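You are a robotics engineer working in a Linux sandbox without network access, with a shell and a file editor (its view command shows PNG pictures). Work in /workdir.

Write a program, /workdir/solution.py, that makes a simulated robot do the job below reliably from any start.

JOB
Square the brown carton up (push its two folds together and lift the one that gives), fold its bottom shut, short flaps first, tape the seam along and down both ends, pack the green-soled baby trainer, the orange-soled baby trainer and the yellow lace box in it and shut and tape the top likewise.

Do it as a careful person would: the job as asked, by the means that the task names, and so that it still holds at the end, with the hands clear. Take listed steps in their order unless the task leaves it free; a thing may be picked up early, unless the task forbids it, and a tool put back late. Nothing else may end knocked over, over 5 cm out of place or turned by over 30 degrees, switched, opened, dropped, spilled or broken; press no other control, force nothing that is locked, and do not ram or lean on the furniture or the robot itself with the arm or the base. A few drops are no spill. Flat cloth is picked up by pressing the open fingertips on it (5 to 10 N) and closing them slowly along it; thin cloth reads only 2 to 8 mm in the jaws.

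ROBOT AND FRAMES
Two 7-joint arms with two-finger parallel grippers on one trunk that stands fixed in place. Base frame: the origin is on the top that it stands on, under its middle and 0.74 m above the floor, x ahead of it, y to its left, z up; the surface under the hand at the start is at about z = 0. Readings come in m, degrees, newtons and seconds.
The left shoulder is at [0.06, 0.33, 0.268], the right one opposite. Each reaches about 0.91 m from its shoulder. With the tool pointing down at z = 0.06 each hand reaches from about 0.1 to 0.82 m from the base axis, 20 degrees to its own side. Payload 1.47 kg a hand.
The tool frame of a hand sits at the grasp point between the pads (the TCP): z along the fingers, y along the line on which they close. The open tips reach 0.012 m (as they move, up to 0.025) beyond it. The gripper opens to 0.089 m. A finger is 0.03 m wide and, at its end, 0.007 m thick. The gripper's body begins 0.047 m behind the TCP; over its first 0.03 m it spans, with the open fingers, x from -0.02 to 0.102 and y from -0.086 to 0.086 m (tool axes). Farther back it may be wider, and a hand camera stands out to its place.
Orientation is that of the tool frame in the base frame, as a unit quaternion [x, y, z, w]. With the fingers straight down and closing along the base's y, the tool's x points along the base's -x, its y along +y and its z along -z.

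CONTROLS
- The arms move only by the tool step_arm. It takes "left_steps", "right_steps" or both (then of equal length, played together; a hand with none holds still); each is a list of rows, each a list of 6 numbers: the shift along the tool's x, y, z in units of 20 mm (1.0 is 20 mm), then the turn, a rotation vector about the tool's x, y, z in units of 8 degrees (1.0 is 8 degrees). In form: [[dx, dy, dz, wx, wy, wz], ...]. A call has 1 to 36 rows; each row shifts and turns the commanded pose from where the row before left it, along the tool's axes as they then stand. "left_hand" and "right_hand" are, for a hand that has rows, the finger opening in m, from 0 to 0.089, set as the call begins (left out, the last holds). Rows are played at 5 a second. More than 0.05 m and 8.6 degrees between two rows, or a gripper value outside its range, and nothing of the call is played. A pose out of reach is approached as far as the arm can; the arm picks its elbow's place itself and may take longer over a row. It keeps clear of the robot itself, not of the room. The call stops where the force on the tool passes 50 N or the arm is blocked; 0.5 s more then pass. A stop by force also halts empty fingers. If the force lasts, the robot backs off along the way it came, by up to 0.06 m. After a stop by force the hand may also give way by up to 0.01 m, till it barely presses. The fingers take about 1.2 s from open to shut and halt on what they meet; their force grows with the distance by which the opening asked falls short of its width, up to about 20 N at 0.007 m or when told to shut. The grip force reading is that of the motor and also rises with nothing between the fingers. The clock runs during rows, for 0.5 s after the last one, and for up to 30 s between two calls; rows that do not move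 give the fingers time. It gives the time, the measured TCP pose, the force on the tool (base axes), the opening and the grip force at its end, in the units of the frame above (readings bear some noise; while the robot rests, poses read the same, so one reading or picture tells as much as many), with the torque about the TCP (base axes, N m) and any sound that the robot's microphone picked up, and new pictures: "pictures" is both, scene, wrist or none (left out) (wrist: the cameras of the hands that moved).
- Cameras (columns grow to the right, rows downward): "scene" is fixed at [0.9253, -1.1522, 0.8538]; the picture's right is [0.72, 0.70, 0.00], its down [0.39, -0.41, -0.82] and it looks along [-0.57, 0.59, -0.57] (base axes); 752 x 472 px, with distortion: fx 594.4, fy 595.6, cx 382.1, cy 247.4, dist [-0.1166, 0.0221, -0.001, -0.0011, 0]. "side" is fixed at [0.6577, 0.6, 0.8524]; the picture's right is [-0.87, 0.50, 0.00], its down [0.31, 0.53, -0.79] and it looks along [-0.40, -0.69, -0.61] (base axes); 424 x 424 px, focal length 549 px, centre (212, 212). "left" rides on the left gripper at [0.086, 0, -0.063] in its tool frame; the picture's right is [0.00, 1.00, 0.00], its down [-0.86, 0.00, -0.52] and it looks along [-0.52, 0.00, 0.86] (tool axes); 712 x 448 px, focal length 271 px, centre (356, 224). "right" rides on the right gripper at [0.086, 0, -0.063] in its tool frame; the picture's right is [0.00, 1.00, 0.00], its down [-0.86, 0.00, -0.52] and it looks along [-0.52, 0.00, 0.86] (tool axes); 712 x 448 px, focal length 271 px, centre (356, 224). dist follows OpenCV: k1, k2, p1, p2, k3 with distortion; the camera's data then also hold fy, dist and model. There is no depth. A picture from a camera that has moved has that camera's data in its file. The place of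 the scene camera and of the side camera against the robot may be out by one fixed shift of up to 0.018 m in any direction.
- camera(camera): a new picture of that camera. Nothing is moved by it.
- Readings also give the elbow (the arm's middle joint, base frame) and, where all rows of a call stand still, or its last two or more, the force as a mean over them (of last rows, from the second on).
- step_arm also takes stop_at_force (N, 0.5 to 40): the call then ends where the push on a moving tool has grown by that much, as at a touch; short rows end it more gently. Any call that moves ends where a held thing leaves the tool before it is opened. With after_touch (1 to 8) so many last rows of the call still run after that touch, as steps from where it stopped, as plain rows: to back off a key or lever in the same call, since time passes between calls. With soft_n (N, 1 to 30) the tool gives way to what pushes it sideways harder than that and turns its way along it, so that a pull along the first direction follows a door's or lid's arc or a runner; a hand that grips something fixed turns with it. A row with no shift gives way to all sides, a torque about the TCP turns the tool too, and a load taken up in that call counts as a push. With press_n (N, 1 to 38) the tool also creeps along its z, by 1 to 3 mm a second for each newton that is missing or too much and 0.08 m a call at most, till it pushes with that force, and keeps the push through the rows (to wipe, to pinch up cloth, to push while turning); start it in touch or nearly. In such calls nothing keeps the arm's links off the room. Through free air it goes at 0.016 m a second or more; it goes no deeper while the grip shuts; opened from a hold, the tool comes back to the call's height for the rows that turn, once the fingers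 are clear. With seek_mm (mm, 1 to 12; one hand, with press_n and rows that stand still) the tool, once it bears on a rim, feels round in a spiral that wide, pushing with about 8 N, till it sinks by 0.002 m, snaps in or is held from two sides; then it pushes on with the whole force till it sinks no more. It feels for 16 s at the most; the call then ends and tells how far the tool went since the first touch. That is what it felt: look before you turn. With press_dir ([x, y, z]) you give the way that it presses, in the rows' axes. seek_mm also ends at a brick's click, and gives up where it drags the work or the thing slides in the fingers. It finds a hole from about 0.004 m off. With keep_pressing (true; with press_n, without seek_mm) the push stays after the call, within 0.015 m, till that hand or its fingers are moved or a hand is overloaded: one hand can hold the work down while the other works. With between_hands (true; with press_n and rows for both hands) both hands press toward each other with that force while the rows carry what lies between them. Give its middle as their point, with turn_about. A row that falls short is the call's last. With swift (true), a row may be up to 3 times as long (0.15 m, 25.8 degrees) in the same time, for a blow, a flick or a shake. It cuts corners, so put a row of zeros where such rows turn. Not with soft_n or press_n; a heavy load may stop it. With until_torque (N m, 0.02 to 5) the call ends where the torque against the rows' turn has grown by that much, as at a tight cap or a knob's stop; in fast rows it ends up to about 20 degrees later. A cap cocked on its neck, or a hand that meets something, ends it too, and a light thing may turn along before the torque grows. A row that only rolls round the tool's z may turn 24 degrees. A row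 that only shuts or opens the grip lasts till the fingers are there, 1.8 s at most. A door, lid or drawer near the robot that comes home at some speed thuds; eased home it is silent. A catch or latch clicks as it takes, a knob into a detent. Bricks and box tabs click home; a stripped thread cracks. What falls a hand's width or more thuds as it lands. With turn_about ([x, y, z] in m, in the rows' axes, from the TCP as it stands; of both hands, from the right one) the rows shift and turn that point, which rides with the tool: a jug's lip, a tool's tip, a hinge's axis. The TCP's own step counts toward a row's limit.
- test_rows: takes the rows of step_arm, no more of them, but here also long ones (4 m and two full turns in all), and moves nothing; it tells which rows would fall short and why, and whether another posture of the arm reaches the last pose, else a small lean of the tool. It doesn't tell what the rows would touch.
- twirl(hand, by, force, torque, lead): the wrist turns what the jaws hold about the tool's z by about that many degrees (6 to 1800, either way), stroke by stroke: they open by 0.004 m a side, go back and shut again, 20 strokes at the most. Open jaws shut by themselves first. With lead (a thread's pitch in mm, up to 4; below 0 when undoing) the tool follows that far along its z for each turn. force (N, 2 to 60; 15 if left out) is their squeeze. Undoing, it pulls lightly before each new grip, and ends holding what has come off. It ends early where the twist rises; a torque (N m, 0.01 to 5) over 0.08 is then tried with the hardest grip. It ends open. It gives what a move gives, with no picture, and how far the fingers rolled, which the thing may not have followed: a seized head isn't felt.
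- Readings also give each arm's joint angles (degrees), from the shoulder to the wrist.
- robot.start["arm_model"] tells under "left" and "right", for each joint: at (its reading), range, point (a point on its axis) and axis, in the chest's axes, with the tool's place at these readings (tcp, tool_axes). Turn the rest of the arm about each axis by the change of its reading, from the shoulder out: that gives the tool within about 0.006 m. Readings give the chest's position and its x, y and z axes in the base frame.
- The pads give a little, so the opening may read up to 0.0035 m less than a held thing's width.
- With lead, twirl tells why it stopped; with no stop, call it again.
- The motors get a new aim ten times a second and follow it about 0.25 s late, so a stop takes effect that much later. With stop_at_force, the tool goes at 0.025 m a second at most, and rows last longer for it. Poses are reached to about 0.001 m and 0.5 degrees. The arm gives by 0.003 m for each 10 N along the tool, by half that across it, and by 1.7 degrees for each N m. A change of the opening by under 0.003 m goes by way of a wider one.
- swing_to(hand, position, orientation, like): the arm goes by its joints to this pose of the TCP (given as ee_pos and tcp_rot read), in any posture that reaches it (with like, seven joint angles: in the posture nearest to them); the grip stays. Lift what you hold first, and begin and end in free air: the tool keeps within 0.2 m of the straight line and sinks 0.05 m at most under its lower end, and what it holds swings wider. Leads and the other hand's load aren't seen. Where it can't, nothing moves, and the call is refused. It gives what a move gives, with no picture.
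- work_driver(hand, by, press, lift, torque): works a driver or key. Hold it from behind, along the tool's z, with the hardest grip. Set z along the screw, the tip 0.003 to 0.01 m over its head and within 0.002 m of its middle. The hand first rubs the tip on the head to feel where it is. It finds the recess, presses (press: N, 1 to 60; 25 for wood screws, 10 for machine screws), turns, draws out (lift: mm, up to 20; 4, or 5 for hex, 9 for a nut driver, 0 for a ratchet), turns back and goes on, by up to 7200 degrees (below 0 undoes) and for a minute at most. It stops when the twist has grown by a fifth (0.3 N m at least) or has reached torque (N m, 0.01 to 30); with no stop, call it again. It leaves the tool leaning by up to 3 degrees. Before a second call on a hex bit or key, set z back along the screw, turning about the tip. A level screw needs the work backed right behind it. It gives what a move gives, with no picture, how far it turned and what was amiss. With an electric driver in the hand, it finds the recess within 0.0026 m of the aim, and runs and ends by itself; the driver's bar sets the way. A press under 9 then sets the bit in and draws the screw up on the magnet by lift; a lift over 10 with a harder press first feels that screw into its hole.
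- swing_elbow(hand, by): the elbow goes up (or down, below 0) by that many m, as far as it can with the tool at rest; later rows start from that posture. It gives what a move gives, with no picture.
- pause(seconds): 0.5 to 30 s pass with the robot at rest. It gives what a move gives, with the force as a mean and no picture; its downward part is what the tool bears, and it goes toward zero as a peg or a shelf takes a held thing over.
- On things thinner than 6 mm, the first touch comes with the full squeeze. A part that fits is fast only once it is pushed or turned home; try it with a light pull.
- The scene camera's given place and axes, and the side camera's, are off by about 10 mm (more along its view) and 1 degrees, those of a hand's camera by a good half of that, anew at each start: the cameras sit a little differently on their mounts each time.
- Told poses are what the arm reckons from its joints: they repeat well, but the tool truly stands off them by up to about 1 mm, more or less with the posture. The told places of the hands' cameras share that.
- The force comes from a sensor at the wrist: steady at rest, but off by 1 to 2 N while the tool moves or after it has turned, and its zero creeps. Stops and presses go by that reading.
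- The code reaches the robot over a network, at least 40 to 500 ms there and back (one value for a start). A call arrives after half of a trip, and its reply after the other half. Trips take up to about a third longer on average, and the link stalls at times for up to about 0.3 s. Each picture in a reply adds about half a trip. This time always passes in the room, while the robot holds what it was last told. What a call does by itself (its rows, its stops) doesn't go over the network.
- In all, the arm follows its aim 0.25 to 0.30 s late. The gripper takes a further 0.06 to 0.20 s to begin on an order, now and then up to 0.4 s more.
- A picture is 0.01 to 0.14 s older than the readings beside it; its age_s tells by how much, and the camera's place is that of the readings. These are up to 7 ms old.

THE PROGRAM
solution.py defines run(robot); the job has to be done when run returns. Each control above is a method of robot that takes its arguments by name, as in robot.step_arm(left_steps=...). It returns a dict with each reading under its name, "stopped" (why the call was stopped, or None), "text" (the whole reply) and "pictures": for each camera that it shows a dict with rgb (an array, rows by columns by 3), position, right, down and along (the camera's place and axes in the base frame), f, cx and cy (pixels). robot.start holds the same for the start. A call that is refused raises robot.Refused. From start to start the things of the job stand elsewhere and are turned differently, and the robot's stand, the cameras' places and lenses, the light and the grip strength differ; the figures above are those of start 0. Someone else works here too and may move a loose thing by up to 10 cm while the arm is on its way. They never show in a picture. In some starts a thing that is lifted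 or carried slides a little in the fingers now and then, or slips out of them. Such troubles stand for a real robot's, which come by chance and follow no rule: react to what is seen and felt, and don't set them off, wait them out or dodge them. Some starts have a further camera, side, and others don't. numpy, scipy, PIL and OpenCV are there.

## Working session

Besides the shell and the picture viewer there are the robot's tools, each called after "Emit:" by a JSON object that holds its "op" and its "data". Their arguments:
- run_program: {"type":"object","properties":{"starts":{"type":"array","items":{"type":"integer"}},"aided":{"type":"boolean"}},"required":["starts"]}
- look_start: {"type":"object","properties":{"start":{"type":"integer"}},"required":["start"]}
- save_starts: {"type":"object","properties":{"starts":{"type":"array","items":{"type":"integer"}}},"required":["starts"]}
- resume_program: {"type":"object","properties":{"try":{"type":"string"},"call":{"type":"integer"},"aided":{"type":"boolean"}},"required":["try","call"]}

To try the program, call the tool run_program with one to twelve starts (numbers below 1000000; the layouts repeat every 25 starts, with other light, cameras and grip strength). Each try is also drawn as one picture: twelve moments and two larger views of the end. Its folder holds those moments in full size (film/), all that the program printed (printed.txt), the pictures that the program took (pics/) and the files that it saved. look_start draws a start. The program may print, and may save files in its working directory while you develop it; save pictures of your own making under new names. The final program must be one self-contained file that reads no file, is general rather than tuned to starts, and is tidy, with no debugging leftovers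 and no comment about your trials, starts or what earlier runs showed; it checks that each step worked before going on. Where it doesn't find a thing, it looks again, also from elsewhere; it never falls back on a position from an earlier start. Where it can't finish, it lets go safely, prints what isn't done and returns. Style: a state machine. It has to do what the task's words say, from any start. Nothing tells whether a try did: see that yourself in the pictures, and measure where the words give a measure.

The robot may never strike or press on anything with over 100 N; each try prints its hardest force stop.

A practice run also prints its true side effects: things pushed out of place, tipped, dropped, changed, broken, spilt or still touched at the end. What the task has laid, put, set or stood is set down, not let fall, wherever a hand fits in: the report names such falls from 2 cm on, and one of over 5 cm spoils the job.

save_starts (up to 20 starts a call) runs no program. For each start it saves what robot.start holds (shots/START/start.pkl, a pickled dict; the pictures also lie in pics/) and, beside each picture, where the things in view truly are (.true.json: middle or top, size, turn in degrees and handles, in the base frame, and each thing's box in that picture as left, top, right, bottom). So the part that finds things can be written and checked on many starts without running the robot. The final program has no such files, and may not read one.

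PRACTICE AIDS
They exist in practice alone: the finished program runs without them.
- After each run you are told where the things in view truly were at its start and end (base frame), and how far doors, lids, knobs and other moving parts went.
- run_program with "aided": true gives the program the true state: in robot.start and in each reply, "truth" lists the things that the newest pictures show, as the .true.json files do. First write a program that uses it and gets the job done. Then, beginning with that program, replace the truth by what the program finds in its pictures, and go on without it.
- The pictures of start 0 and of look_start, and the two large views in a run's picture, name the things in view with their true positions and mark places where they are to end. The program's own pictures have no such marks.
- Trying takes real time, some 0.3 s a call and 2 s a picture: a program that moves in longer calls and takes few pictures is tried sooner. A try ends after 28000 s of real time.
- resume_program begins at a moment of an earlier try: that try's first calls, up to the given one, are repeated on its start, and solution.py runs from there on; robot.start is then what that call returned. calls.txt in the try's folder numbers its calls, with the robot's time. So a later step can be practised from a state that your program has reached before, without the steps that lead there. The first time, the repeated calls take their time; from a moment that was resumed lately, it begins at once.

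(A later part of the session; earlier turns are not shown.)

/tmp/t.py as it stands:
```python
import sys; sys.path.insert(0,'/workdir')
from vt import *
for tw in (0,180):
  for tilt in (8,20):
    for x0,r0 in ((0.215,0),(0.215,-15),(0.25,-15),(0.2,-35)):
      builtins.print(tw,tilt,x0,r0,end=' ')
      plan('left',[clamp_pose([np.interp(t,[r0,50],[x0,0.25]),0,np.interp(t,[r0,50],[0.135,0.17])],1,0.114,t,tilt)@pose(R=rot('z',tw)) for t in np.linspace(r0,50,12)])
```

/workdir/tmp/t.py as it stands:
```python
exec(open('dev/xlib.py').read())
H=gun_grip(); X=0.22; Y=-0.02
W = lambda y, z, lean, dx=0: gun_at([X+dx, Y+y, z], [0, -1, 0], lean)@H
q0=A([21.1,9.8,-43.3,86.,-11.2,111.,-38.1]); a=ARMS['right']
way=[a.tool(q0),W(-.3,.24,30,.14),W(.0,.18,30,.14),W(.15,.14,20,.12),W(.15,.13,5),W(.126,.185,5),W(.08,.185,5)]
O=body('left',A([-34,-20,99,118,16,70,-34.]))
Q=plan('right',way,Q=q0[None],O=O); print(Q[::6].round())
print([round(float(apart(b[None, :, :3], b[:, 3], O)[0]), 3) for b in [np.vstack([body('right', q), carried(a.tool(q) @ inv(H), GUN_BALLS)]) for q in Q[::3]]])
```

```bash
cd /workdir && sed -n 1,290p src/e_job.py
```

```text
# ---------------------------------------------------------------- poses of the hands

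SQUARING_SPOT, STANDING_SPOT = on_table(0.232, 0.0), on_table(0.272, -0.035)
BENCH = [Block(BASE, (0.1, 0.365), (-0.28, 0.125), (0, 1)), Block(BASE, (0.16, 0.305), (0, 0.17), (0, 1))]
HANDY_SPOT = on_table(0.35, 0.2)
GRASP_HEIGHT = {GREEN: 0.044, ORANGE: 0.044, LACES: 0.028}
GRASP_WIDTH = 0.043
GUN_HOLD = shift(-0.112, -0.012, 0.03) @ down(0) @ turn(Y, 60)
TAPE_TAIL = 0.056


def both(way_of):
    return {hand: way_of(hand) for hand in HANDS}


def edge_on(hand, point, tilt, roll=0.0):
    """The hand, leaning out to its own side, with the narrow side of its fingertips at the point."""
    side = SIDE[hand]
    return shift(point) @ turn(Y, roll) @ turn(X, -side * tilt) @ down(90 * side) @ shift(0.015, 0, -0.023)


def on_long_flap(hand, hinges, angle, radius=0.055, away=0.0, y=-0.005):
    """The shut fingers on the outside of a long flap: the left hand's is the far one."""
    off, side = CARD + away, SIDE[hand]
    x = WIDTH / 2 - radius * sin(angle) + off * cos(angle) + 0.007
    return hinges @ edge_on(hand, (side * x, side * y, 0.014 + radius * cos(angle) + off * sin(angle)), 27, side * 10)


def grasps_of(name, along=None, pitches=(0, 15, -15, 30, -30, 45), headings=(0, 180)):
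    """Poses of the tool in a thing's frame that hold it across its width, the plainest first."""
    along = along or ((0,) if name == LACES else (-0.015, 0.005, -0.035))
    return [shift(x, 0, GRASP_HEIGHT[name]) @ down(heading) @ turn(Y, pitch)
            for pitch in pitches for x in along for heading in headings]


def opening_for(name):
    return np.ptp(EXTENT[name][1]) + 0.026


def balls_of(name, hold):
    along, across, up = EXTENT[name]
    radius = max(across[1], up[1] / 2)
    centres = [(x, 0, up[1] / 2) for x in np.linspace(along[0] + radius, along[1] - radius, 4)]
    return np.c_[apply(inv(hold), centres), np.full(4, radius)]


class Berth:
    """Where one of the goods goes in the carton, and how it has to be held to get there.

    Between the flaps the hand only fits near the middle, with its camera along the seam. So it leans
    to set a thing down toward one side, and then shoves it on to the wall. shove tells from which x
    to which the fingertips then go, how far the hand leans there, and how wide the fingers spread.
    """

    def __init__(self, name, x, y, lean, along, pitches, shove=None):
        self.name, self.x, self.y, self.lean, self.shove = name, x, y, lean, shove
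        self.holds = grasps_of(name, (along,), pitches, (0,))
        if name == LACES:
            self.holds += [turn(Z, 180) @ hold for hold in self.holds]

    def tool(self, carton, hold):
        level = turn(Z, -90 * np.sign(hold[0, 0])) @ hold
        height = 2 * CARD + level[2, 3] * cos(self.lean) + EXTENT[self.name][1][1] * sin(abs(self.lean))
        return carton @ shift(self.x, self.y + level[1, 3], height) @ turn(Y, -self.lean) @ shift(-level[:3, 3]) @ level

    def shoving(self, carton):
        if not self.shove:
            return []
        first, last, lean, _ = self.shove
        return [carton @ shift(x, 0.047, z) @ turn(Y, -tilt) @ down(-90) @ turn(Y, -5) @ shift(0, 0, -tip_length(0))
                for x, z, tilt in ((first, 0.08, 0), (first, 0.013, 0), (last, 0.013, lean))]


BERTHS = {LACES: Berth(LACES, 0.019, 0.06, 20, 0.018, (-8, 0, -18), shove=(-0.009, 0.027, 14, 0)),
          ORANGE: Berth(ORANGE, -0.019, 0.03, -20, -0.006, (-5, 3, -18), shove=(0.013, 0.006, 0, 0.04)),
          GREEN: Berth(GREEN, 0.003, -0.028, 4, -0.02, (20, 14, 26))}


class Seam:
    """The poses of both hands for taping. The gun is drawn from the carton's left end to its right."""

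    def __init__(self, carton, top):
        self.carton, self.top = carton, top
        out, over = END + ROLLER_RADIUS, ROLLER_RADIUS
        self.coming = self.roller(out + 0.03, -0.04, 10)
        self.first_end = [self.roller(out, z, 5) for z in np.linspace(-TAPE_TAIL, -0.012, 4)]
        self.first_edge = self.roller(out + 0.008, over + 0.01, 8)
        self.along = [self.roller(y, over, np.interp(y, [-0.11, 0.06], [25, 3])) for y in np.linspace(0.104, -0.104, 9)]
        self.last_edge = [self.roller(-0.104, over + 0.018, lean) for lean in range(32, 73, 8)] + [self.roller(-out - 0.01, over + 0.01, 72)]
        self.last_end = [self.roller(-out, z, 72) for z in np.linspace(-0.013, -TAPE_TAIL, 4)]
        self.cut = self.roller(-out - 0.11, 0.01 - TAPE_TAIL, 65)
        self.steadying = self.holder(0, y=-0.035)
        self.aside = self.holder(0.21 - top, x=-0.125, heading=-70, pitch=20)

    def roller(self, y, z, lean):
        return self.carton @ shift(0, y, self.top + z) @ turn(X, lean) @ turn(Y, 90) @ inv(shift(GUN_ROLLER)) @ GUN_HOLD

    def holder(self, z, y=-0.06, x=0.0, heading=-45, pitch=35):
        return self.carton @ shift(x, y, self.top + z) @ down(heading) @ turn(Y, pitch) @ shift(0.009, 0, -tip_length(OPEN))


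# ---------------------------------------------------------------- the job

class Job:
    """Each state is a method that returns the name of the next state."""

    def __init__(self, robot):
        self.rig = Rig(robot)
        self.eyes = Eyes(self.rig)
        self.state = 'survey'
        self.home = {}
        self.packed = []

    def run(self):
        while self.state != 'done':
            self.state = self.step()

    def step(self):
        return getattr(self, self.state)()

    # making room

    def survey(self):
        self.eyes.survey()
        self.home = dict(self.eyes.places)
        return 'clear_bench'

    def clear_bench(self):
        """Sets aside whatever of the goods lies where the carton is to be worked on."""
        places = self.eyes.places
        in_the_way = [name for name in GOODS if nearest(BENCH, footprint(name, places[name])) < 0]
        if not in_the_way:
            return 'ease_leaflet_back'
        self.set_aside(min(in_the_way, key=lambda name: abs(places[name][1, 3])), BENCH)
        return 'clear_bench'

    def easiest_hold(self, name, place, holds, hands=HANDS):
        """Which hand takes a thing most easily by which of the holds: (cost, hand, hold)."""
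        holds = [hold for hold in holds if self.fingers_fit(name, place @ hold)]
        ways = [[raised(place @ hold, 0.1), place @ hold] for hold in holds]
        best = np.inf, None, None
        for hand in sorted(hands, key=lambda hand: -SIDE[hand] * place[1, 3]):
            if holds and best[0] > 3:
                index, cost = self.rig.choose(hand, ways, [name])
                best = min(best, (cost, hand, holds[index]), key=lambda option: option[0])
        return best

    def fingers_fit(self, name, T):
        balls = finger_balls(opening_for(name))
        others = [b for other, group in self.rig.obstacles.items() if other not in (name, 'fence') for b in group]
        return min((b.distance(apply(T, balls[:, :3])) - balls[:, 3]).min() for b in others) > -0.004

    def pick(self, name, hand, hold):
        rig, eyes = self.rig, self.eyes
        place = eyes.places[name]
        rig.rest(OTHER[hand])
        rig.ready({hand: [raised(place @ hold, 0.1), place @ hold]}, [name])
        rig.grip({hand: opening_for(name)})
        distance, angle = gap(eyes.spot(name, hand), place)
        if distance > 0.015 or angle > 12:
            raise Trouble(f'the {name} is not where it was')
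        T = eyes.places[name] @ hold
        rig.follow({hand: [raised(T, 0.08), T]}, step=0.015, settle=1)
        rig.grip({hand: 0})
        rig.load[hand] = balls_of(name, hold)
        del rig.obstacles[name]
        rig.follow({hand: [raised(T, 0.07)]}, step=0.015)
        if abs(rig.width(hand) - GRASP_WIDTH) > 0.016:
            raise Trouble(f'the {name} is not in the hand')

    def free_spots(self, name, taken):
        """Places with bare table all round, the nearest first."""
        others = [b for other, group in self.rig.obstacles.items() if other not in (name, 'fence') for b in group]
        spots = []
        for x, y, yaw in itertools.product(np.arange(0.18, 0.43, 0.02), np.arange(0.13, 0.4, 0.02), range(-180, 180, 30)):
            spot = on_table(x, y, yaw)
            points = footprint(name, spot)
            if (all(b.distance(points).min() > 0.012 for b in taken) and nearest(others, points) > 0.025
                    and norm(points[:, :2] - self.rig.arms[LEFT].shoulder[:2], axis=1).min() > 0.09
                    and self.eyes.bare(points).all()):
                spots.append(spot)
        return sorted(spots, key=lambda spot: gap(spot, HANDY_SPOT)[0] + gap(spot, HANDY_SPOT)[1] / 1000)

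    def set_aside(self, name, taken=()):
        """Moves one of the goods to a free spot, if it can to one from where it is easy to pack."""
        rig = self.rig
        cost, hand, hold = self.easiest_hold(name, self.eyes.places[name], grasps_of(name))
        if cost > TOO_AWKWARD:
            raise Trouble(f'no hand gets at the {name}')
        best = np.inf, None
        for spot in self.free_spots(name, taken)[:120]:
            cost = 3 * self.easiest_hold(name, spot, [hold], [hand])[0]
            if cost < best[0]:
                cost += min(self.easiest_hold(name, spot, BERTHS[name].holds, [LEFT])[0], 10)
                best = min(best, (cost, spot), key=lambda option: option[0])
            if best[0] < 7:
                break
        if best[0] > 3 * TOO_AWKWARD:
            raise Trouble(f'there is no room for the {name}')
        T = best[1] @ hold
        self.pick(name, hand, hold)
        rig.ready({hand: [raised(T, 0.09), T]})
        self.set_down(hand, T, opening_for(name))
        rig.follow({hand: [raised(T, 0.1)]})
        self.eyes.places[name] = best[1]
        self.eyes.spot(name, hand)

    def set_down(self, hand, T, opening):
        """Lowers a held thing till it stands, and lets go."""
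        rig = self.rig
        rig.follow({hand: [raised(T, 0.012)]}, step=0.0055, stop_at_force=10)
        rig.touch(hand, raised(T, -0.006), 2.5)
        rig.grip({hand: opening})
        rig.load[hand] = NO_BALLS

    def ease_leaflet_back(self):
        return 'place_sheet'

    # squaring up

    def place_sheet(self):
        """Slides the flat carton under the fingertips to where both hands can reach its folds."""
        rig = self.rig
        sheet = self.eyes.carton(FLAT)
        distance, angle = gap(sheet, SQUARING_SPOT)
        if distance < 0.008 and angle < 2.5:
            return 'square_up'
        middle = shift(np.mean(SHEET, axis=1))
        best = None
        for hand in HANDS:
            holds = [shift(0, y, 0) @ down(heading) @ shift(0, 0, -tip_length(OPEN) - 0.006) for y in (0, 0.04) for heading in (90, -90)]
            ways = [[raised(sheet @ middle @ hold, 0.06), sheet @ middle @ hold, SQUARING_SPOT @ middle @ hold] for hold in holds]
            index, cost = rig.choose(hand, ways, [CARTON], good=0.5)
            if best is None or cost < best[0]:
                best = cost, hand, ways[index]
        _, hand, way = best
        rig.rest(OTHER[hand])
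        rig.ready({hand: way}, [CARTON])
        rig.follow({hand: [raised(way[1], 0.012)]}, widths={hand: OPEN}, step=0.01)
        if not rig.touch(hand, raised(way[1], -0.012), 5):
            raise Trouble('the fingers do not meet the flat carton')
        depth = rig.aim[hand][2, 3] - way[1][2, 3] - 0.002
        rig.follow({hand: [raised(way[1], depth)]}, settle=1)
        rig.follow({hand: [raised(way[2], depth)]}, step=0.008, angle=3, settle=1)
        rig.follow({hand: [raised(way[2], 0.08)]})
        self.eyes.places[CARTON] = SQUARING_SPOT
        return 'place_sheet'

    def square_up(self):
        """Pushes the folds together, lifts the one that gives, and bends it past square so that it stays."""
        rig = self.rig
        sheet = self.eyes.places[CARTON]

        def frame(angle):
            return sheet @ shift(0, np.interp(angle, [30, 88], [0, -0.07]), 0)

        def stop(angle, away=0.0):
            return frame(angle) @ edge_on(LEFT, (0, LENGTH / 2 + away, np.interp(angle, [35, 88], [0.002, 0.016])),
                                          np.interp(angle, [35, 88], [0, 27]))

        def lifter(angle, away=0.0, press=0.0):
            fold = (0, -LENGTH / 2 - WIDTH * cos(angle) - away, CARD + WIDTH * sin(angle) - press)
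            tilt, overlap = np.interp(angle, [10, 60], [10, 20]), np.interp(angle, [10, 60, 80], [0.005, 0.02, 0.026])
            return (frame(angle) @ shift(fold) @ turn(Y, np.interp(angle, [30, 80], [12, 0])) @ turn(X, tilt) @ down(0)
                    @ shift(0, -OPEN / 2, overlap - tip_length(OPEN)))

        rising = np.arange(10, 89, 6)
        rig.grip({LEFT: 0.03, RIGHT: OPEN})
        rig.ready({LEFT: [raised(stop(2, 0.012), 0.08), stop(2, 0.012)] + [stop(a) for a in rising],
                   RIGHT: [raised(lifter(2, 0.015), 0.08), lifter(2, 0.015)] + [lifter(a) for a in rising]}, [CARTON])
        rig.follow({LEFT: [stop(2, 0.012)], RIGHT: [lifter(2, 0.015)]}, step=0.012, settle=1)
        squeeze = 0.006
        for angle in (2, 2, 2, 2.5, 3, 4, 6, 10):
            rig.follow({LEFT: [stop(angle, -squeeze)], RIGHT: [lifter(angle, -squeeze)]}, step=0.003, settle=3)
            squeeze += np.clip((35 + rig.force(RIGHT)[1]) / 2500, -0.002, 0.005)
        easing = [(angle, -squeeze * max(0, 1 - (angle - 10) / 25)) for angle in rising]
        rig.follow({LEFT: [stop(*k) for k in easing], RIGHT: [lifter(*k) for k in easing]}, step=0.005, settle=1)
        for press in np.arange(0.006, 0.016, 0.0015):
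            rig.follow({RIGHT: [lifter(88, 0, press)]}, settle=2)
            if rig.force(RIGHT)[2] > 9:
                break
        else:
            raise Trouble('the carton did not open')
        rig.follow({LEFT: [raised(stop(88, 0.02), 0.05), raised(stop(88, 0.06), 0.2)]})
        rig.follow({RIGHT: [lifter(angle, 0, press) for angle in range(93, 134, 5)]}, step=0.007, settle=12)
        rig.follow({RIGHT: [lifter(angle, 0, press / 2) for angle in range(128, 87, -5)] + [raised(lifter(88, 0.02), 0.08)]},
                   step=0.015)
        self.eyes.expect(LYING, frame(70))
```

```bash
cd /workdir && sed -n 290,560p src/e_job.py; cat dev/cheat.py dev/hook.py dev/t.py mk
```

```text
        self.eyes.expect(LYING, frame(70))
        return 'stand_up'

    def tip_over(self, stance, next_stance, pin):
        """Takes the carton between the hands by its ends and tips it a quarter turn away from the robot.

        pin is where the fingers hold it: how far behind the edge it tips over, and how high. The hands
        turn it in the air till the pin is past that edge, then set the edge down and let it pivot.
        """
        rig = self.rig
        edge = self.eyes.carton(stance) @ shift(REACH[stance], 0, 0)
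        last_edge = STANDING_SPOT @ shift(-REACH[next_stance], 0, 0)
        carried = np.degrees(np.arctan2(*pin)) + 14
        first_roll = 46 - carried

        def hold(hand, edge, angle, reach):
            point = apply(turn(Y, angle), (-pin[0], SIDE[hand] * reach, pin[1]))
            return edge @ edge_on(hand, point, 12, np.interp(angle, [0, carried, 90], [first_roll, 46, 25]))

        def tipping(hand, reach):
            stages = np.r_[np.linspace(0, carried, 5), np.linspace(carried, 90, 7)]
            drawn_in = np.r_[0, 0.06, 0.26, 0.6, np.full(5, 0.9), 0.92, 0.96, 1]
            heights = np.r_[np.full(5, 0.008), np.linspace(-0.001, -0.002, 7)]
            return [hold(hand, raised(blend(edge, last_edge, share), z), angle, reach)
                    for angle, share, z in zip(stages, drawn_in, heights)]

        wide, tight = END + 0.018, END - 0.0035
        coming = both(lambda hand: [raised(hold(hand, edge, 0, wide), 0.07), hold(hand, edge, 0, wide)])
        leaving = both(lambda hand: [tipping(hand, wide)[-1], raised(tipping(hand, wide + 0.015)[-1], 0.11)])
        rig.grip(both(lambda hand: 0.022))
        rig.ready(both(lambda hand: coming[hand] + tipping(hand, tight) + leaving[hand]), [CARTON])
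        rig.follow(coming, settle=2)
        slack = rig.force(LEFT)[1] - rig.force(RIGHT)[1]
        rig.follow(both(lambda hand: [hold(hand, edge, 0, tight)]), step=0.003, settle=3)
        squeeze = (rig.force(LEFT)[1] - rig.force(RIGHT)[1] - slack) / 2
        if squeeze < 2:
            raise Trouble('the carton is not between the hands')
        tight -= (9 - squeeze) / 3000
        rig.follow(both(lambda hand: [hold(hand, edge, 0, tight)] + tipping(hand, tight)), step=0.01, angle=4, settle=1)
        rig.follow(leaving, step=0.008)
        self.eyes.expect(next_stance, STANDING_SPOT)

    def stand_up(self):
        self.tip_over(LYING, INVERTED, (0.097, 0.135))
        return 'fold_short_flaps'

    def lay_on_side(self):
        self.tip_over(INVERTED, ON_SIDE, (0.075, 0.138))
        return 'set_upright'

    def set_upright(self):
        self.tip_over(ON_SIDE, UPRIGHT, (0.07, 0.13))
        return 'pack'

    def pack(self):
        rig, eyes, hand = self.rig, self.eyes, LEFT
        name = next((name for name in GOODS if name not in self.packed), None)
        if name is None:
            return 'fold_short_flaps'
        berth, carton = BERTHS[name], eyes.carton(UPRIGHT)
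        cost, _, hold = self.easiest_hold(name, eyes.places[name], berth.holds, [hand])
        if cost > 5:
            self.set_aside(name)
            return 'pack'
        self.pick(name, hand, hold)
        T, shoving = berth.tool(carton, hold), berth.shoving(carton)
        rig.ready({hand: [raised(T, 0.19), T, *shoving]}, [CARTON])
        self.set_down(hand, T, rig.width(hand) + 0.012)
        rig.follow({hand: [raised(T, 0.06)]}, step=0.008)
        if shoving:
            rig.grip({hand: 0})
            rig.follow({hand: shoving}, step=0.005, angle=3, stop_at_force=10)
            rig.grip({hand: berth.shove[-1]})
            rig.grip({hand: 0})
        rig.follow({hand: [raised(rig.aim[hand], 0.22 - rig.aim[hand][2, 3])]})
        eyes.spot(name, hand)
        del rig.obstacles[name]
        self.packed.append(name)
        return 'pack'

    def fold_short_flaps(self):
        rig, stance = self.rig, self.eyes.stance
        hinges = raised(self.eyes.carton(stance), HEIGHT[stance] - 2 * CARD)
        tilt, deepest = 25, (155 if stance == INVERTED else 106)

        def pusher(hand, angle, radius=0.062, away=0.0):
            off = CARD + away + max(0, 0.03 * sin(angle - 90 + tilt))
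            point = (0, SIDE[hand] * (LENGTH / 2 - radius * sin(angle) + off * cos(angle)), radius * cos(angle) + off * sin(angle))
            return hinges @ edge_on(hand, point, tilt, 5)

        coming = both(lambda hand: [pusher(hand, 0, 0.11, 0.04), pusher(hand, 0, away=0.025)])
        folding = both(lambda hand: [pusher(hand, angle) for angle in np.linspace(0, deepest, 16)])
        leaving = both(lambda hand: [pusher(hand, 90), pusher(hand, 45, away=0.01), pusher(hand, 10, 0.13)])
        rig.grip(both(lambda hand: 0.02))
        rig.ready(both(lambda hand: coming[hand] + folding[hand] + leaving[hand]), [CARTON])
        rig.follow(coming)
        rig.follow(folding, step=0.007, settle=8)
        rig.follow(leaving, step=0.012)
        return 'fold_long_flaps' if stance == INVERTED else 'pin_short_flaps'

    def pin_short_flaps(self):
        """Over the goods the short flaps do not stay down, so one hand pins them till the far flap is over them."""
        rig = self.rig
        hinges = raised(self.eyes.carton(UPRIGHT), HEIGHT[UPRIGHT] - CARD)
        pin = hinges @ shift(-0.03, 0, tip_length(OPEN) - 0.028) @ down(180)

        def pusher(angle, radius=0.05, away=0.0):
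            return on_long_flap(LEFT, hinges, angle, radius, away, y=0.05)

        coming = [pusher(0, 0.12, 0.02), pusher(0, away=0.02)]
        folding = [pusher(angle) for angle in range(0, 91, 6)]
        rig.grip({LEFT: 0, RIGHT: OPEN})
        rig.ready({LEFT: coming + folding, RIGHT: [raised(pin, 0.12), pin]}, [CARTON])
        rig.follow({LEFT: coming[1:], RIGHT: [pin]}, step=0.005, stop_at_force=20)
        self.bear_down(RIGHT, pin, 12)
        rig.follow({LEFT: folding}, step=0.007)
        self.bear_down(LEFT, raised(folding[-1], 0.002), 22)
        rig.follow({RIGHT: [raised(pin, 0.13)]}, step=0.012)
        return 'fold_last_flap'

    def fold_last_flap(self):
        """Folds the near flap while the other hand's push on the far one keeps the carton in place."""
        rig = self.rig
        hinges = raised(self.eyes.places[CARTON], HEIGHT[UPRIGHT] - CARD)

        def pusher(angle, radius=0.055, away=0.0):
            return on_long_flap(RIGHT, hinges, angle, radius, away, y=-0.02)

        coming = [pusher(0, 0.12, 0.02), pusher(0, away=0.02)]
        folding = [pusher(angle) for angle in range(0, 91, 6)]
        rig.grip({RIGHT: 0})
        rig.ready({RIGHT: coming + folding}, [CARTON])
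        rig.follow({RIGHT: coming})
        rig.follow({RIGHT: folding}, step=0.007, settle=8)
        rig.follow(both(lambda hand: [shift(SIDE[hand] * 0.02, 0, 0.04) @ rig.aim[hand],
                                      shift(SIDE[hand] * 0.03, SIDE[hand] * 0.06, 0.13) @ rig.aim[hand]]), step=0.012)
        return 'take_gun'

    def fold_long_flaps(self):
        rig = self.rig
        hinges = raised(self.eyes.carton(INVERTED), HEIGHT[INVERTED] - CARD)
        coming = both(lambda hand: [shift(0, SIDE[hand] * 0.05, 0) @ on_long_flap(hand, hinges, 0, 0.12, 0.02),
                                    on_long_flap(hand, hinges, 0, 0.1, 0.02), on_long_flap(hand, hinges, 0, away=0.02)])
        folding = both(lambda hand: [on_long_flap(hand, hinges, angle) for angle in range(0, 91, 6)])
        leaving = both(lambda hand: [on_long_flap(hand, hinges, 60), on_long_flap(hand, hinges, 30),
                                     shift(0, SIDE[hand] * 0.08, 0) @ on_long_flap(hand, hinges, 10, 0.13)])
        rig.grip(both(lambda hand: 0))
        rig.ready(both(lambda hand: coming[hand] + folding[hand] + leaving[hand]), [CARTON])
        rig.follow(coming)
        rig.follow(folding, step=0.007, settle=8)
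        rig.follow(leaving, step=0.012)
        return 'take_gun'

    def gun_lift(self, place):
        """Poses of the hand from holding the gun as it lies to holding it nose down."""
        nose = place @ shift(GUN_NOSE)
        way = [place @ GUN_HOLD] + [raised(nose @ turn(Y, angle) @ inv(nose) @ place @ GUN_HOLD, 0.002) for angle in range(5, 91, 5)]
        return way + [raised(way[-1], 0.08)]

    def take_gun(self):
        rig, eyes, hand = self.rig, self.eyes, RIGHT
        eyes.carton(eyes.stance)
        rig.grip({hand: 0.055})
        lift = self.gun_lift(eyes.inspect(GUN, hand))
        rig.ready({hand: [raised(lift[0], 0.1), *lift]}, [GUN])
        rig.follow({hand: lift[:1]}, step=0.015, settle=1)
        rig.grip({hand: 0})
        rig.follow({hand: lift[1:]}, settle=2)
        if abs(rig.width(hand) - 0.022) > 0.005:
            raise Trouble('the tape gun is not in the hand')
        rig.load[hand] = np.c_[apply(inv(GUN_HOLD), GUN_BALLS[:, :3]), GUN_BALLS[:, 3]]
        del rig.obstacles[GUN]
        return 'hold_flaps'

    def roll_on(self, hand, way, normal, push, give):
        """Rolls tape on along the way, pushing against the normal. give is the hand's yield in m/N."""
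        rig = self.rig
        rig.follow({hand: [shift(normal * 0.012) @ way[0]]}, step=0.012, settle=4)
        unloaded, depth = rig.force(hand), -0.004

        def press(T):
            rig.follow({hand: [shift(-normal * depth) @ T]}, step=0.004, settle=3)
            return push - (rig.force(hand) - unloaded) @ normal

        while (lack := press(way[0])) > 0.1 * push:
            depth += lack * give * 0.7
            if depth > 0.02 + push * give:
                raise Trouble('the roller does not meet the carton')
        for T in way[1:]:
            depth += lack * give * 0.7
            lack = press(T)
        rig.follow({hand: [shift(normal * (0.012 + push * give - depth)) @ way[-1]]}, step=0.006)

    def seam(self):
        return Seam(self.eyes.places[CARTON], HEIGHT[self.eyes.stance])

    def bear_down(self, hand, T, force):
        """Lowers the fingers on what lies at T till they press on it with the force."""
        rig = self.rig
        for height in np.arange(-0.002, -0.024, -0.002):
            rig.follow({hand: [raised(T, height)]}, step=0.005, settle=2)
            if rig.force(hand)[2] > force:
                return
        raise Trouble('the fingers do not meet the carton')

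    def hold_flaps(self):
        """Brings the gun to the start of the seam, and holds the long flaps shut with the other hand."""
        rig, seam = self.rig, self.seam()
        rig.grip({LEFT: 0})
        rig.ready({LEFT: [seam.holder(0.1), *[seam.holder(0)] * 4, seam.holder(0.04), *[seam.aside] * 3, seam.steadying],
                   RIGHT: [seam.coming, seam.coming, seam.first_end[0], seam.first_edge, *[seam.along[1]] * 3,
                           seam.along[-1], *seam.last_edge[-1:] * 2, seam.last_end[-1], seam.cut]}, [CARTON])
        rig.grip({LEFT: OPEN})
        self.bear_down(LEFT, seam.holder(0), 26)
        return 'tape_first_end'

    def tape_first_end(self):
        rig, seam = self.rig, self.seam()
        self.roll_on(RIGHT, seam.first_end, seam.carton[:3, 1], 4.0, 0.0025)
        rig.follow({RIGHT: [seam.first_edge]}, step=0.008)
        self.roll_on(RIGHT, seam.along[:2], Z, 7, 0.0005)
        return 'tape_seam'

    def tape_seam(self):
        rig, seam = self.rig, self.seam()
        rig.follow({LEFT: [seam.holder(0.04)]})
        rig.grip({LEFT: 0})
        rig.follow({LEFT: [seam.aside]})
        self.roll_on(RIGHT, seam.along[1:], Z, 7, 0.0005)
        rig.follow({RIGHT: seam.last_edge})
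        return 'tape_last_end'

    def tape_last_end(self):
        rig, seam = self.rig, self.seam()
        rig.follow({LEFT: [raised(seam.steadying, 0.03)]})
        rig.grip({LEFT: OPEN})
        self.bear_down(LEFT, seam.steadying, 15)
        self.roll_on(RIGHT, seam.last_end, -seam.carton[:3, 1], 4.5, 0.0012)
        rig.follow({RIGHT: [seam.cut]}, step=0.012)
        rig.follow({LEFT: [raised(seam.steadying, 0.12)]})
        return 'put_gun_back'

    def put_gun_back(self):
        rig, hand = self.rig, RIGHT
        way = self.gun_lift(self.home[GUN])[::-1]
        rig.ready({hand: way + [raised(way[-1], 0.1)]})
        rig.follow({hand: way}, step=0.015, settle=1)
        rig.grip({hand: 0.055})
        rig.load[hand] = NO_BALLS
        rig.follow({hand: [raised(way[-1], 0.1)]})
        self.eyes.note(GUN, self.home[GUN])
        return 'lay_on_side' if self.eyes.stance == INVERTED else 'done'


def run(robot):
    Job(robot).run()
TRUE_NAME = {GREEN: 'green-soled baby trainer', ORANGE: 'orange-soled baby trainer', LACES: 'yellow lace box', GUN: 'red tape gun', CARTON: 'brown carton', LEAFLET: 'leaflet'}
HAND_CAMERA = shift(0.086, 0, -0.063) @ turn(Y, -31.16) @ turn(Z, 90)
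def viewing(eye, target, heading):
    z = np.subtract(target, eye); z = z / norm(z); y = -np.array([cos(heading), sin(heading), 0]); y -= z * (y @ z); y /= norm(y)
    T = shift(eye); T[:3, :3] = np.column_stack([np.cross(y, z), y, z]); return T @ inv(HAND_CAMERA)
SURVEY = {LEFT: [((0.40, 0.25, 0.46), (0.22, 0.22, 0), 0), ((0.26, 0.04, 0.46), (0.24, 0.1, 0), -80), ((0.17, 0.08, 0.48), (0.3, 0.05, 0), -160), ((0.36, 0.05, 0.50), (0.15, -0.05, 0), 0)],
          RIGHT: [((0.40, -0.25, 0.46), (0.22, -0.22, 0), 0), ((0.26, -0.04, 0.46), (0.24, -0.1, 0), 80), ((0.17, -0.12, 0.48), (0.33, -0.15, 0), 160), ((0.3, -0.62, 0.46), (0.18, -0.58, 0), -40)]}
def true_place(name, shape='flat'):
    t = SPY.truth[TRUE_NAME[name]]; T = on_table(*t['centre'][:2], t['yaw'])
    if name == CARTON and shape not in (FLAT, LYING):
        a = np.array(t['centre']); b = np.array(SPY.truth['brown carton back wall']['centre']); c = (a + b) / 2
        d = np.array(SPY.truth['brown carton left wall']['centre']) - SPY.truth['brown carton right wall']['centre']
        return on_table(c[0], c[1], np.degrees(np.arctan2(d[1], d[0])) - 90) @ shift(-0.0355 * (shape == ON_SIDE), 0, 0)
    if name in (GREEN, ORANGE, CARTON): return T @ turn(Z, 90)
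    if name == LEAFLET: return T @ turn(Z, 90) @ shift(-0.0965, 0, 0)
    return T
class Eyes:
    def __init__(s, rig): s.rig = rig; s.places = {}
    def shot(s, c): return s.rig.robot.camera(camera=c)
    def note(s, name, T): s.places[name] = T; s.rig.obstacles[name] = blocks_of(name, T); return T
    def survey(s):
        rig = s.rig
        rig.obstacles['unseen'] = [Block(BASE, (0.15, 1), (-1, 1), (0, 0.28)), Block(BASE, (-1, -0.08), (-1, 1), (0, 0.28))]
        for hand in HANDS:
            rig.rest(OTHER[hand])
            for v in SURVEY[hand]: rig.ready({hand: [viewing(*v)]}); s.shot(hand)
        del rig.obstacles['unseen']
        for n in (*GOODS, GUN, LEAFLET): s.note(n, true_place(n))
        s.places[CARTON] = true_place(CARTON)
    def spot(s, name, hand):
        s.shot(hand); t = SPY.truth[TRUE_NAME[name]]; log('    spot', name, t['centre'], t['yaw'], t['tilt']); return s.note(name, true_place(name))
    def inspect(s, name, hand):
        s.rig.ready({hand: [raised(s.places[name] @ shift(0.05, 0, 0) @ down(0), 0.25)]}); return s.spot(name, hand)
    def bare(s, P):
        t = SPY.truth['notebook']
        return (Block(on_table(*t['centre'][:2], t['yaw']), (-.078, .078), (-.105, .105), (0, 1)).distance(P) > 0.01) & (P[:, 1] < t['centre'][1] + 0.125)
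    def carton(s, shape):
        rig = s.rig
        for hand in HANDS:
            T = edge_on(hand, (0.255, -0.03 + 0.12 * SIDE[hand], 0.30), 10)
            if gap(T, rig.aim[hand])[0] > 0.005: rig.ready({h: [edge_on(h, (0.255, -0.03 + 0.12 * SIDE[h], 0.30), 10)] for h in HANDS})
        seen = {}
        for c in ('scene', *HANDS): s.shot(c); seen.update(SPY.fresh)
        SPY.fresh = seen
        T = s.places[CARTON] = true_place(CARTON, shape); log('    carton', shape, fmt(T[:2, 3], 1000), f'{yaw_of(T):.1f}', SPY.brief())
        s.expect(shape, T)
        return T
    def expect(s, stance, T, shut=False):
        s.stance = stance; s.places[CARTON] = T; r = REACH[stance]
        s.rig.obstacles[CARTON] = [Block(T, *(SHEET if stance == FLAT else ((-r, r), (-END, END), (0, HEIGHT[stance] + 0.06 * (stance in (INVERTED, UPRIGHT) and not shut)))))]


# ======== dev only
import builtins, pickle, base64, time, traceback, json
np.set_printoptions(precision=3, suppress=True, linewidth=220)
def log(*a):
    with open('log.txt', 'a') as f: builtins.print(*a, file=f)
def fmt(v, k=1, n=0): return ','.join(f'{x * k:.{n}f}' for x in v)
class Spy:
    def __init__(s, robot):
        s.r = robot; s.start = robot.start; s.Refused = robot.Refused; s.truth = {}; s.fresh = {}; s.t = robot.start['time']; s.n = 0; s.note(robot.start)
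        global SPY; SPY = s
    def note(s, rep):
        s.t = rep.get('time', s.t)
        if rep.get('truth'):
            s.fresh = {t['name']: t for t in rep['truth']}; s.truth.update(s.fresh)
    def brief(s):
        o = [f"{''.join(w[0] for w in n.split()[2:])}={t['now']:.0f}" for n, t in s.fresh.items() if 'now' in t and abs(t['now']) > 2.5 and n not in ('brown carton right wall', 'brown carton back wall')]
        c = s.fresh.get('brown carton')
        return ' '.join(sorted(o)) + (f" C {fmt(c['centre'], 1000)} y{c['yaw']:.0f} t{c['tilt']}" if c else '')
    def __getattr__(s, name):
        def call(**a):
            try: rep = getattr(s.r, name)(**a)
            except s.Refused as e:
                log(f'  {s.t:.0f} REFUSED {name} {e}')
                if name == 'swing_to':
                    h = a['hand']; Q = np.linspace(JOB.rig.joints(h), a['like'], 5); c = (*JOB.rig.clearance(h, Q), JOB.rig.spacing(h, Q))
                    log('     ', h, fmt(Q[0]), '->', fmt(Q[-1]), 'own', fmt(c[0], 1000), 'room', fmt(c[1], 1000), 'mut', fmt(c[2], 1000), 'z', fmt(JOB.rig.arms[h].frames(Q)[1][:, 7, 2], 1000))
                raise
            s.note(rep); s.n += 1
            if name in ('step_arm', 'swing_to'):
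                hs = [a['hand']] if name == 'swing_to' else [h for h in HANDS if h + '_steps' in a]
                odd = [l[:260] for l in rep['text'].split('\n') if 'heard' in l or 'reach' in l] + (['touch' if 'as was asked' in rep['stopped'] else rep['stopped'][:130]] if rep['stopped'] else [])
                if name == 'swing_to':
                    off = np.abs(np.array(rep[hs[0] + '_joint angles']) - a['like']).max()
                    if off > 6: odd.append(f'off {fmt(a["like"])} got {fmt(rep[hs[0] + "_joint angles"])} from {fmt(JOB.rig.joints(hs[0]))}')
                if odd or (VERBOSE and name == 'step_arm'):
                    log(f'  {s.n}', name[:2], *[f"{h[0]} {fmt(rep[h + '_ee_pos'], 1000)} F {fmt(rep[h + '_ft_force'])} w{rep[h + '_width'] * 1000:.0f} |" for h in hs], s.brief() if VERBOSE > 1 else '', *odd)
            return rep
        return call
_plan = Rig.plan
def tell(rig, ways, touching, c, tr, tag=''):
    log(f'    plan {tag} {c:.1f}', *([] if tr is None else [f"mut {ball_gap(*rig.balls(LEFT, tr[LEFT]), *rig.balls(RIGHT, tr[RIGHT])).min() * 1000:.0f}"] + [f"| {h[0]} {fmt(tr[h][0])} o/r {fmt([d.min() for d in rig.clearance(h, tr[h], touching)], 1000)} lim {rig.arms[h].spare_travel(tr[h]).min():.0f}" for h in ways]))
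def plan(self, ways, touching=(), partner=None):
    c, tr = _plan(self, ways, touching, partner); st = traceback.extract_stack()
    if c > PLAN_LIMIT * len(ways) and st[-2].name == 'ready': tell(self, ways, touching, c, tr, st[-3].name)
    return c, tr
Rig.plan = plan; PLAN_LIMIT = 3
VERBOSE = 1
MEMORY = None; STOP_AT = None; MAX_STEPS = 60
_step = Job.step
def step(self):
    global MAX_STEPS
    MAX_STEPS -= 1
    mem = dict(job={k: v for k, v in vars(self).items() if k not in ('rig', 'eyes')}, eyes={k: v for k, v in vars(self.eyes).items() if k not in ('rig', 'views')},
               rig={k: getattr(self.rig, k) for k in ('aim', 'load')}, obstacles={n: [(b.frame, b.half) for b in g] for n, g in self.rig.obstacles.items() if n not in ('mast', 'fence')}, truth=SPY.truth, n=SPY.n, reply={k: v for k, v in self.rig.reply.items() if k != 'pictures'})
    pickle.dump(mem, open(f'mem_{SPY.n:04d}_{self.state}.pkl', 'wb'))
    log(f'== {self.state} t={SPY.t:.0f} call {SPY.n}')
    if self.state == STOP_AT or MAX_STEPS < 0: return 'done'
    return _step(self)
Job.step = step
def run(robot):
    global JOB
    JOB = job = Job(Spy(robot))
    if MEMORY:
        import zlib
        m = pickle.loads(zlib.decompress(base64.b64decode(MEMORY))); vars(job).update(m['job']); vars(job.eyes).update(m['eyes']); vars(job.rig).update(m['rig']); SPY.truth = {**m['truth'], **SPY.truth}; SPY.n = m.get('n', 0)
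        job.rig.obstacles.update({n: [Block(f, *np.c_[-h, h]) for f, h in g] for n, g in m['obstacles'].items()})
    try: main(job)
    except Exception as e: log('EXC', repr(e), [(f.name, f.line[:60]) for f in traceback.extract_tb(e.__traceback__)[5:]])
def main(job):
    job.state = START_AT or job.state; job.run()
START_AT = None
def print(*a): log('PRINT', *a)
MAX_STEPS=30; VERBOSE=1
#!/bin/bash
# ./mk            final program;  ./mk a b ..  program + dev/hook.py + dev/a.py + dev/b.py
cd /workdir; cat src/*.py $( [ $# -gt 0 ] && echo dev/hook.py; for a in "$@"; do echo dev/$a.py; done) > solution.py; python3 -m py_compile solution.py
```

```bash
cd /workdir && cat vis.py fake.py lg res ed.py tmp/v1.py tmp/v2.py; ls runs | tail -3; ls runs/055
```

```text
# offline vision helpers: from vis import *
import glob, json, pickle, sys, time, os, builtins
for f in sorted(glob.glob('/workdir/src/*.py')): exec(compile(open(f).read(), f, 'exec'))
np.set_printoptions(precision=3, suppress=True, linewidth=200)
TRUE_NAME = {GREEN: 'green-soled baby trainer', ORANGE: 'orange-soled baby trainer', LACES: 'yellow lace box', GUN: 'red tape gun', CARTON: 'brown carton', LEAFLET: 'leaflet'}
def pic(p):
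    c = {k: (np.array(v) if isinstance(v, list) else v) for k, v in json.load(open(p[:-4] + '.json')).items()}
    c['rgb'] = cv2.imread(p)[:, :, ::-1].copy(); return c
def truths(s):
    o = {}
    for f in glob.glob(f'/workdir/shots/{s % 25}/pics/*.true.json'):
        for t in json.load(open(f))['things']: o[t['name']] = t
    return o
def tplace(tr, name):
    t = tr[TRUE_NAME.get(name, name)]; T = on_table(*t['centre'][:2], t['yaw'])
    return T @ turn(Z, 90) if name in (GREEN, ORANGE, CARTON) else T @ turn(Z, 90) @ shift(-0.0965, 0, 0) if name == LEAFLET else T
def pproj(c, P):
    d = np.asarray(P) - c['position']; z = np.maximum(d @ c['along'], 1e-3); return np.stack([c['cx'] + c['f'] * (d @ c['right']) / z, c['cy'] + c['f'] * (d @ c['down']) / z], -1) - .5
def fmt(v, k=1, n=0): return ','.join(f'{x * k:.{n}f}' for x in v)
def tile(ims, cols, out='/workdir/tmp/m.png', scale=1):
    ims = [cv2.resize(i, None, fx=scale, fy=scale, interpolation=cv2.INTER_AREA if scale < 1 else cv2.INTER_CUBIC) for i in ims]
    ims += [ims[0] * 0] * (-len(ims) % cols); cv2.imwrite(out, np.vstack([np.hstack(ims[i:i + cols]) for i in range(0, len(ims), cols)])[:, :, ::-1])
def ortho(c, T, xr, yr, res):
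    x, y = np.meshgrid(np.arange(*xr, res), np.arange(yr[1], yr[0], -res)); uv = pproj(c, apply(T, np.stack([x, y, 0 * x], -1))).astype(np.float32)
    return cv2.remap(c['rgb'], uv[..., 0], uv[..., 1], cv2.INTER_CUBIC)
HC = shift(0.086, 0, -0.063) @ turn(Y, -31.16) @ turn(Z, 90)
def view(p, mounts=None, grey=None, width=OPEN):
    c = pic(p); h = LEFT if 'left' in p else RIGHT; T = shift(c['position']); T[:3, :3] = np.column_stack([c[a] for a in ('right', 'down', 'along')])
    fb = finger_balls(width); balls = np.vstack([np.c_[apply(T @ inv(HC), fb[:, :3]), fb[:, 3]]] + [np.array(chain(0, r, (x, y, .03), (x, y, z)))[:, 1:] for x, y, z, r in ((.06, .33, .3, .055), (.06, -.33, .3, .055), (0, 0, .7, .018))])
    return View(h, c, balls, mounts[h] if mounts else BASE, np.full(3, 160.) if grey is None else grey[h])
def grey_of(views):
    px = np.vstack([cv2.blur(v.rgb, (5, 5))[v.clear][::7] for v in views]).astype(float) + 1; g = np.full(3, 160.)
    for lim in (1.4, 1.12, 1.08): r = px / g; g = np.median(px[(r.max(1) < lim * r.min(1)) & (r.min(1) > 0.55)], 0)
    return g
def err(T, R): E = inv(R) @ T; return f'{fmt(E[:2, 3], 1000, 1)} {yaw_of(E):.1f}'
def draw(v, parts, colour):
    im = v.rgb.copy(); im[~v.clear] //= 2; e = v.edge_distance(colour); im[np.abs(e) < .5] = (0, 0, 255)
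    for u in v.pixels(v.outline(parts) @ np.vstack(parts)): cv2.circle(im, tuple(int(round(k)) for k in u), 1, (0, 255, 255), -1)
    return im
def survey_of(s):
    vs=[view(f) for f in sorted(glob.glob(f'/workdir/runs/034_start{s}/pics/*t.png'))]; pairs=match_features(vs); M=calibrate(pairs); G={h:grey_of([v for v in vs if v.hand==h]) for h in HANDS}
    for v in vs: v.adjust(M[v.hand],G[v.hand])
    return vs, json.load(open(f'/workdir/runs/034_start{s}/truth.json')), pairs, M, G
def calib(run):
    fs=[f for f in sorted(glob.glob(f'/workdir/runs/{run}/pics/*t.png'))][:10]; vs=[view(f) for f in fs]; pairs=match_features(vs); M=calibrate(pairs); G={h:table_grey([v for v in vs if v.hand==h]) for h in HANDS}
    for v in vs: v.adjust(M[v.hand],G[v.hand])
    return vs,pairs,M,G
# offline kinematic run: from fake import *; job = recall('041','tape') or fresh(start)
import glob, json, pickle, sys, time, os
for f in sorted(glob.glob('/workdir/src/*.py')) + ['/workdir/dev/hook.py', '/workdir/dev/cheat.py']: exec(compile(open(f).read(), f, 'exec'))
print = builtins.print
def log(*a):
    if LOUD or str(a[0]).startswith(('    plan', 'EXC')): print(*a)
LOUD = False; VERBOSE = 0; Job.step = _step
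def truths(s):
    o = {}
    for f in glob.glob(f'/workdir/shots/{s}/pics/*.true.json'):
        for t in json.load(open(f))['things']: o[t['name']] = t
    return o
class Fake:
    class Refused(Exception): pass
    def __init__(s, reply):
        s.start = dict(reply); s.rep = dict(reply); s.arms = {h: Arm(SIDE[h]) for h in HANDS}; s.cmd = {h: s.arms[h].tool(reply[h + '_joint angles']) for h in HANDS}; s.rep.pop('truth', None); s.swings = 0
    def set(s, h, q):
        T = s.arms[h].tool(q); s.rep.update({h + '_joint angles': q, h + '_ee_pos': T[:3, 3], h + '_tcp_rot': Rotation.from_matrix(T[:3, :3]).as_quat(), 'stopped': None, 'text': ''})
    def camera(s, **a): return dict(s.rep)
    def swing_to(s, hand, like, **a): s.set(hand, np.array(like)); s.cmd[hand] = s.arms[hand].tool(like); s.swings += 1; return dict(s.rep)
    def step_arm(s, **a):
        Qs = {}
        for h in HANDS:
            if h + '_steps' not in a: continue
            path = []
            for r in a[h + '_steps']: s.cmd[h] = s.cmd[h] @ shift(np.array(r[:3]) * .02) @ turn(r[3:], 8); path.append(s.cmd[h])
            Q, miss = s.arms[h].follow(np.array(s.rep[h + '_joint angles'], float), path); Qs[h] = Q[0]; s.set(h, Q[0, -1])
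            if h + '_hand' in a:
                names = [f.name for f in traceback.extract_stack()]
                s.rep[h + '_width'] = a[h + '_hand'] or (0.022 if 'take_gun' in names else 0.042 if 'pick' in names else 0)
        for h, Q in Qs.items():
            o, r = (d.min() for d in JOB.rig.clearance(h, Q, [CARTON, GUN, *GOODS])); m = ball_gap(*JOB.rig.balls(h, Q), *JOB.rig.balls(OTHER[h], Qs.get(OTHER[h], np.array(s.rep[OTHER[h] + '_joint angles'])))).min(); lim = s.arms[h].spare_travel(Q).min()
            if o < .045 or r < .006 or m < .03 or lim < 8:
                f = [f for f in traceback.extract_stack() if 'e_job' in f.filename or 'cheat' in f.filename][-1]; print(f'   !! {f.name}:{f.lineno} {h[0]} own {o*1e3:.0f} room {r*1e3:.0f} mut {m*1e3:.0f} lim {lim:.0f} q {fmt(Q[-1])}')
        if 'stop_at_force' in a: s.rep['stopped'] = 'as was asked'
        return dict(s.rep)
def force(self, hand):
    f = traceback.extract_stack()[-2]
    return np.zeros(3) if f.line.startswith(('slack =', 'unloaded')) else np.array([0, (35 if f.name == 'square_up' else 9) * SIDE[hand], 30])
Rig.force = force
def roll_on(self, hand, way, normal, *a): self.rig.follow({hand: [shift(normal * .012) @ way[0], *way, shift(normal * .012) @ way[-1]]})
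Job.roll_on = roll_on
def recall(run, state, k=0):
    global JOB
    m = pickle.load(open(sorted(glob.glob(f'/workdir/runs/{run}*/mem_*_{state}.pkl'))[k], 'rb')); fake = Fake(m['reply'])
    JOB = job = Job(Spy(fake)); vars(job).update(m['job']); vars(job.eyes).update(m['eyes']); vars(job.rig).update(m['rig']); SPY.truth = m['truth']; fake.cmd = dict(job.rig.aim)
    job.rig.obstacles.update({n: [Block(f, *np.c_[-h, h]) for f, h in g] for n, g in m['obstacles'].items()})
    return job
_true_place = true_place
def true_place(name, shape=FLAT): return JOB.eyes.places[name] if name in JOB.eyes.places else _true_place(name, shape)
def go(job, until='done'):
    while job.state not in (until, 'done'):
        t = time.time(); n = SPY.r.swings; st = job.state
        try: job.state = job.step()
        except Trouble as e: print('EXC', st, e, [(f.name, f.lineno) for f in traceback.extract_tb(e.__traceback__)[2:]]); return False
        if LOUD or time.time() - t > 15: print('==', st, f'{time.time() - t:.1f}s', SPY.r.swings - n, 'swings')
    return True
def show(rig, ways, touching=(CARTON,), tag=''):
    c, tr = _plan(rig, ways, touching); tell(rig, ways, touching, c, tr, tag); return tr
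#!/bin/bash
# logs of the newest run (all starts)
cd /workdir; n=${R:-$(ls runs | tail -1 | cut -c1-3)}; for d in runs/${n}*; do echo "# $d"; grep -E "${1:-.}" $d/log.txt | cut -c1-${W:-200} | tail -${N:-60}; done
#!/usr/bin/env python3
# ./res RUN STATE [k] -> writes dev/mem.py, prints the call number
import sys, glob, base64, zlib
d = glob.glob(f'/workdir/runs/{sys.argv[1]}*')[0]; fs = sorted(glob.glob(f'{d}/mem_*_{sys.argv[2]}.pkl')); f = fs[int(sys.argv[3]) if len(sys.argv) > 3 else 0]
print(d.split('/')[-1], 'call', int(f.split('mem_')[1][:4]))
open('/workdir/dev/mem.py', 'w').write(f'MEMORY = {base64.b64encode(zlib.compress(open(f, "rb").read()))!r}\n')
def sub(path, old, new, count=1):
    s = open('/workdir/' + path).read()
    assert s.count(old) >= 1, ('missing', path, old[:70])
    assert count != 1 or s.count(old) == 1, ('ambiguous', path, old[:70])
    open('/workdir/' + path, 'w').write(s.replace(old, new))
def method(path, text, after=None):
    """replace (or insert after a named def) the defs in text, by name and indentation"""
    import re
    s = open('/workdir/' + path).read(); text = text.strip('\n'); ind = len(text) - len(text.lstrip(' '))
    def span(name):
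        m = list(re.finditer(r'^%sdef %s\(' % (' ' * ind, name), s, re.M))
        if not m: return None
        assert len(m) == 1, name
        e = re.search(r'\n+(?= {0,%d}\S)|\n*\Z' % ind, s[m[0].end():]); return m[0].start(), m[0].end() + e.start()
    for part in re.split(r'\n+(?=%sdef )' % (' ' * ind), text):
        name = re.match(r' *def (\w+)', part)[1]; sp = span(name)
        if sp: s = s[:sp[0]] + part + s[sp[1]:]
        else: e = span(after)[1]; s = s[:e] + ('\n\n' if ind else '\n\n\n') + part + s[e:]
        after = name
    open('/workdir/' + path, 'w').write(s)
def drop(path, name, ind=4):
    import re
    s = open('/workdir/' + path).read(); m = re.search(r'^%sdef %s\(' % (' ' * ind, name), s, re.M)
    e = re.search(r'\n+(?= {0,%d}\S)|\n*\Z' % ind, s[m.end():]); open('/workdir/' + path, 'w').write(s[:m.start()].rstrip('\n') + s[m.end() + e.start():])
ARM, THINGS, EYES, JOB = 'src/b_arm.py', 'src/c_things.py', 'src/d_eyes.py', 'src/e_job.py'
SIGHT='src/d1_sight.py'; EYES='src/d2_eyes.py'
exec(open('vis.py').read())
ims=[]
for s in (15,11,0):
  vs,tr,pairs,M,G=survey_of(s)
  for n in (*GOODS,GUN,CARTON):
    L=LOOKS[n]; T,sc=search(vs,L.marks,((-.1,.55),(-.8,.45)),np.arange(0,360,6)); o=[]
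    for sel in ([v for v in vs if v.hand==LEFT],[v for v in vs if v.hand==RIGHT],vs):
      d,q=fit_outline(sel,L.colour,lambda *a:[apply(T@on_table(*a),p) for p in L.parts],np.array([.02,.02,10])); o.append(f'{err(T@on_table(*d),tplace(tr,n))} q{q:.2f} |')
    print(s,n[:5],f'{sc:.2f}',*o)
    if n in (GREEN,ORANGE,GUN) and s!=0:
      T=tplace(tr,n); R=40 if n!=GUN else 100
      for v in [v for v in vs if (v.pixels(T[:3,3])>R*1.3).all() and (v.pixels(T[:3,3])<[712-R*1.3,300])].__iter__() if 0 else [v for v in vs if (v.pixels(T[:3,3])>R*1.4).all() and (v.pixels(T[:3,3])<[712-R*1.4,300]).all()][:2]:
        u=v.pixels(T[:3,3]+[0,0,.03]).astype(int); r=int(R*1.3); ims.append(cv2.resize(draw(v,[apply(T,p) for p in L.parts],L.colour)[max(0,u[1]-r):u[1]+r,max(0,u[0]-r):u[0]+r],(300,300),interpolation=cv2.INTER_CUBIC))
tile(ims,4)
exec(open('vis.py').read())
vs,tr,pairs,M,G=survey_of(0); print(tr.get('leaflet'))
vs,pairs,M,G=calib('039_start9'); print(err(find_leaflet(pairs,M),tplace(truths(9),LEAFLET))); ims=[]
for run in ('043','045','047','052','055'):
  d=glob.glob(f'runs/{run}*')[0]; fs=sorted(glob.glob(d+'/pics/*.png')); trip=[fs[i+1:i+3] for i in range(len(fs)-2) if 'scene' in fs[i] and 'left' in fs[i+1] and 'right' in fs[i+2]]
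  ls=[l.strip() for l in open(d+'/log.txt') if l.startswith('    carton')]
  for (a,b),l in zip(trip,ls):
    m=re.match(r'carton (.*?) (-?\d+),(-?\d+) (\S+) (.*) C',l); st=m[1]; R=on_table(int(m[2])/1e3,int(m[3])/1e3,float(m[4])); A=dict(x.split('=') for x in m[5].split()); e='b' if st==INVERTED else 't'
    if st==FLAT: continue
    fl=None if st in(LYING,ON_SIDE) else (0 if f'l{e}f' not in A else 54 if int(A[f'l{e}f'])<70 else 87, 47*(f'f{e}f' in A))
    V=[view(a,M,G,.02),view(b,M,G,.02)]; L=carton_looks(st,fl); t=time.time()
    q,T,v=locate(V,L,((.12,.42),(-.2,.12)),np.arange(-30,31,6),[STANDING_SPOT],[.05]+[8]*4*bool(fl))
    print(run,st,fl,f'q{q:.2f}',err(T,R),'|',fmt(v[:1],57.3),fmt(v[1:]),{k:x for k,x in A.items() if k[1]in(e,'w')},f'{time.time()-t:.1f}')
    if (st,fl) not in [k for k,_ in ims]: ims.append(((st,fl),draw(V[len(ims)%2],[apply(T,p) for p in L.parts(*v)],'card')[60:340,200:520]))
tile([i for _,i in ims],4)
053_start9
054_start9
055_start9ls: cannot access 'runs/055': No such file or directory
```

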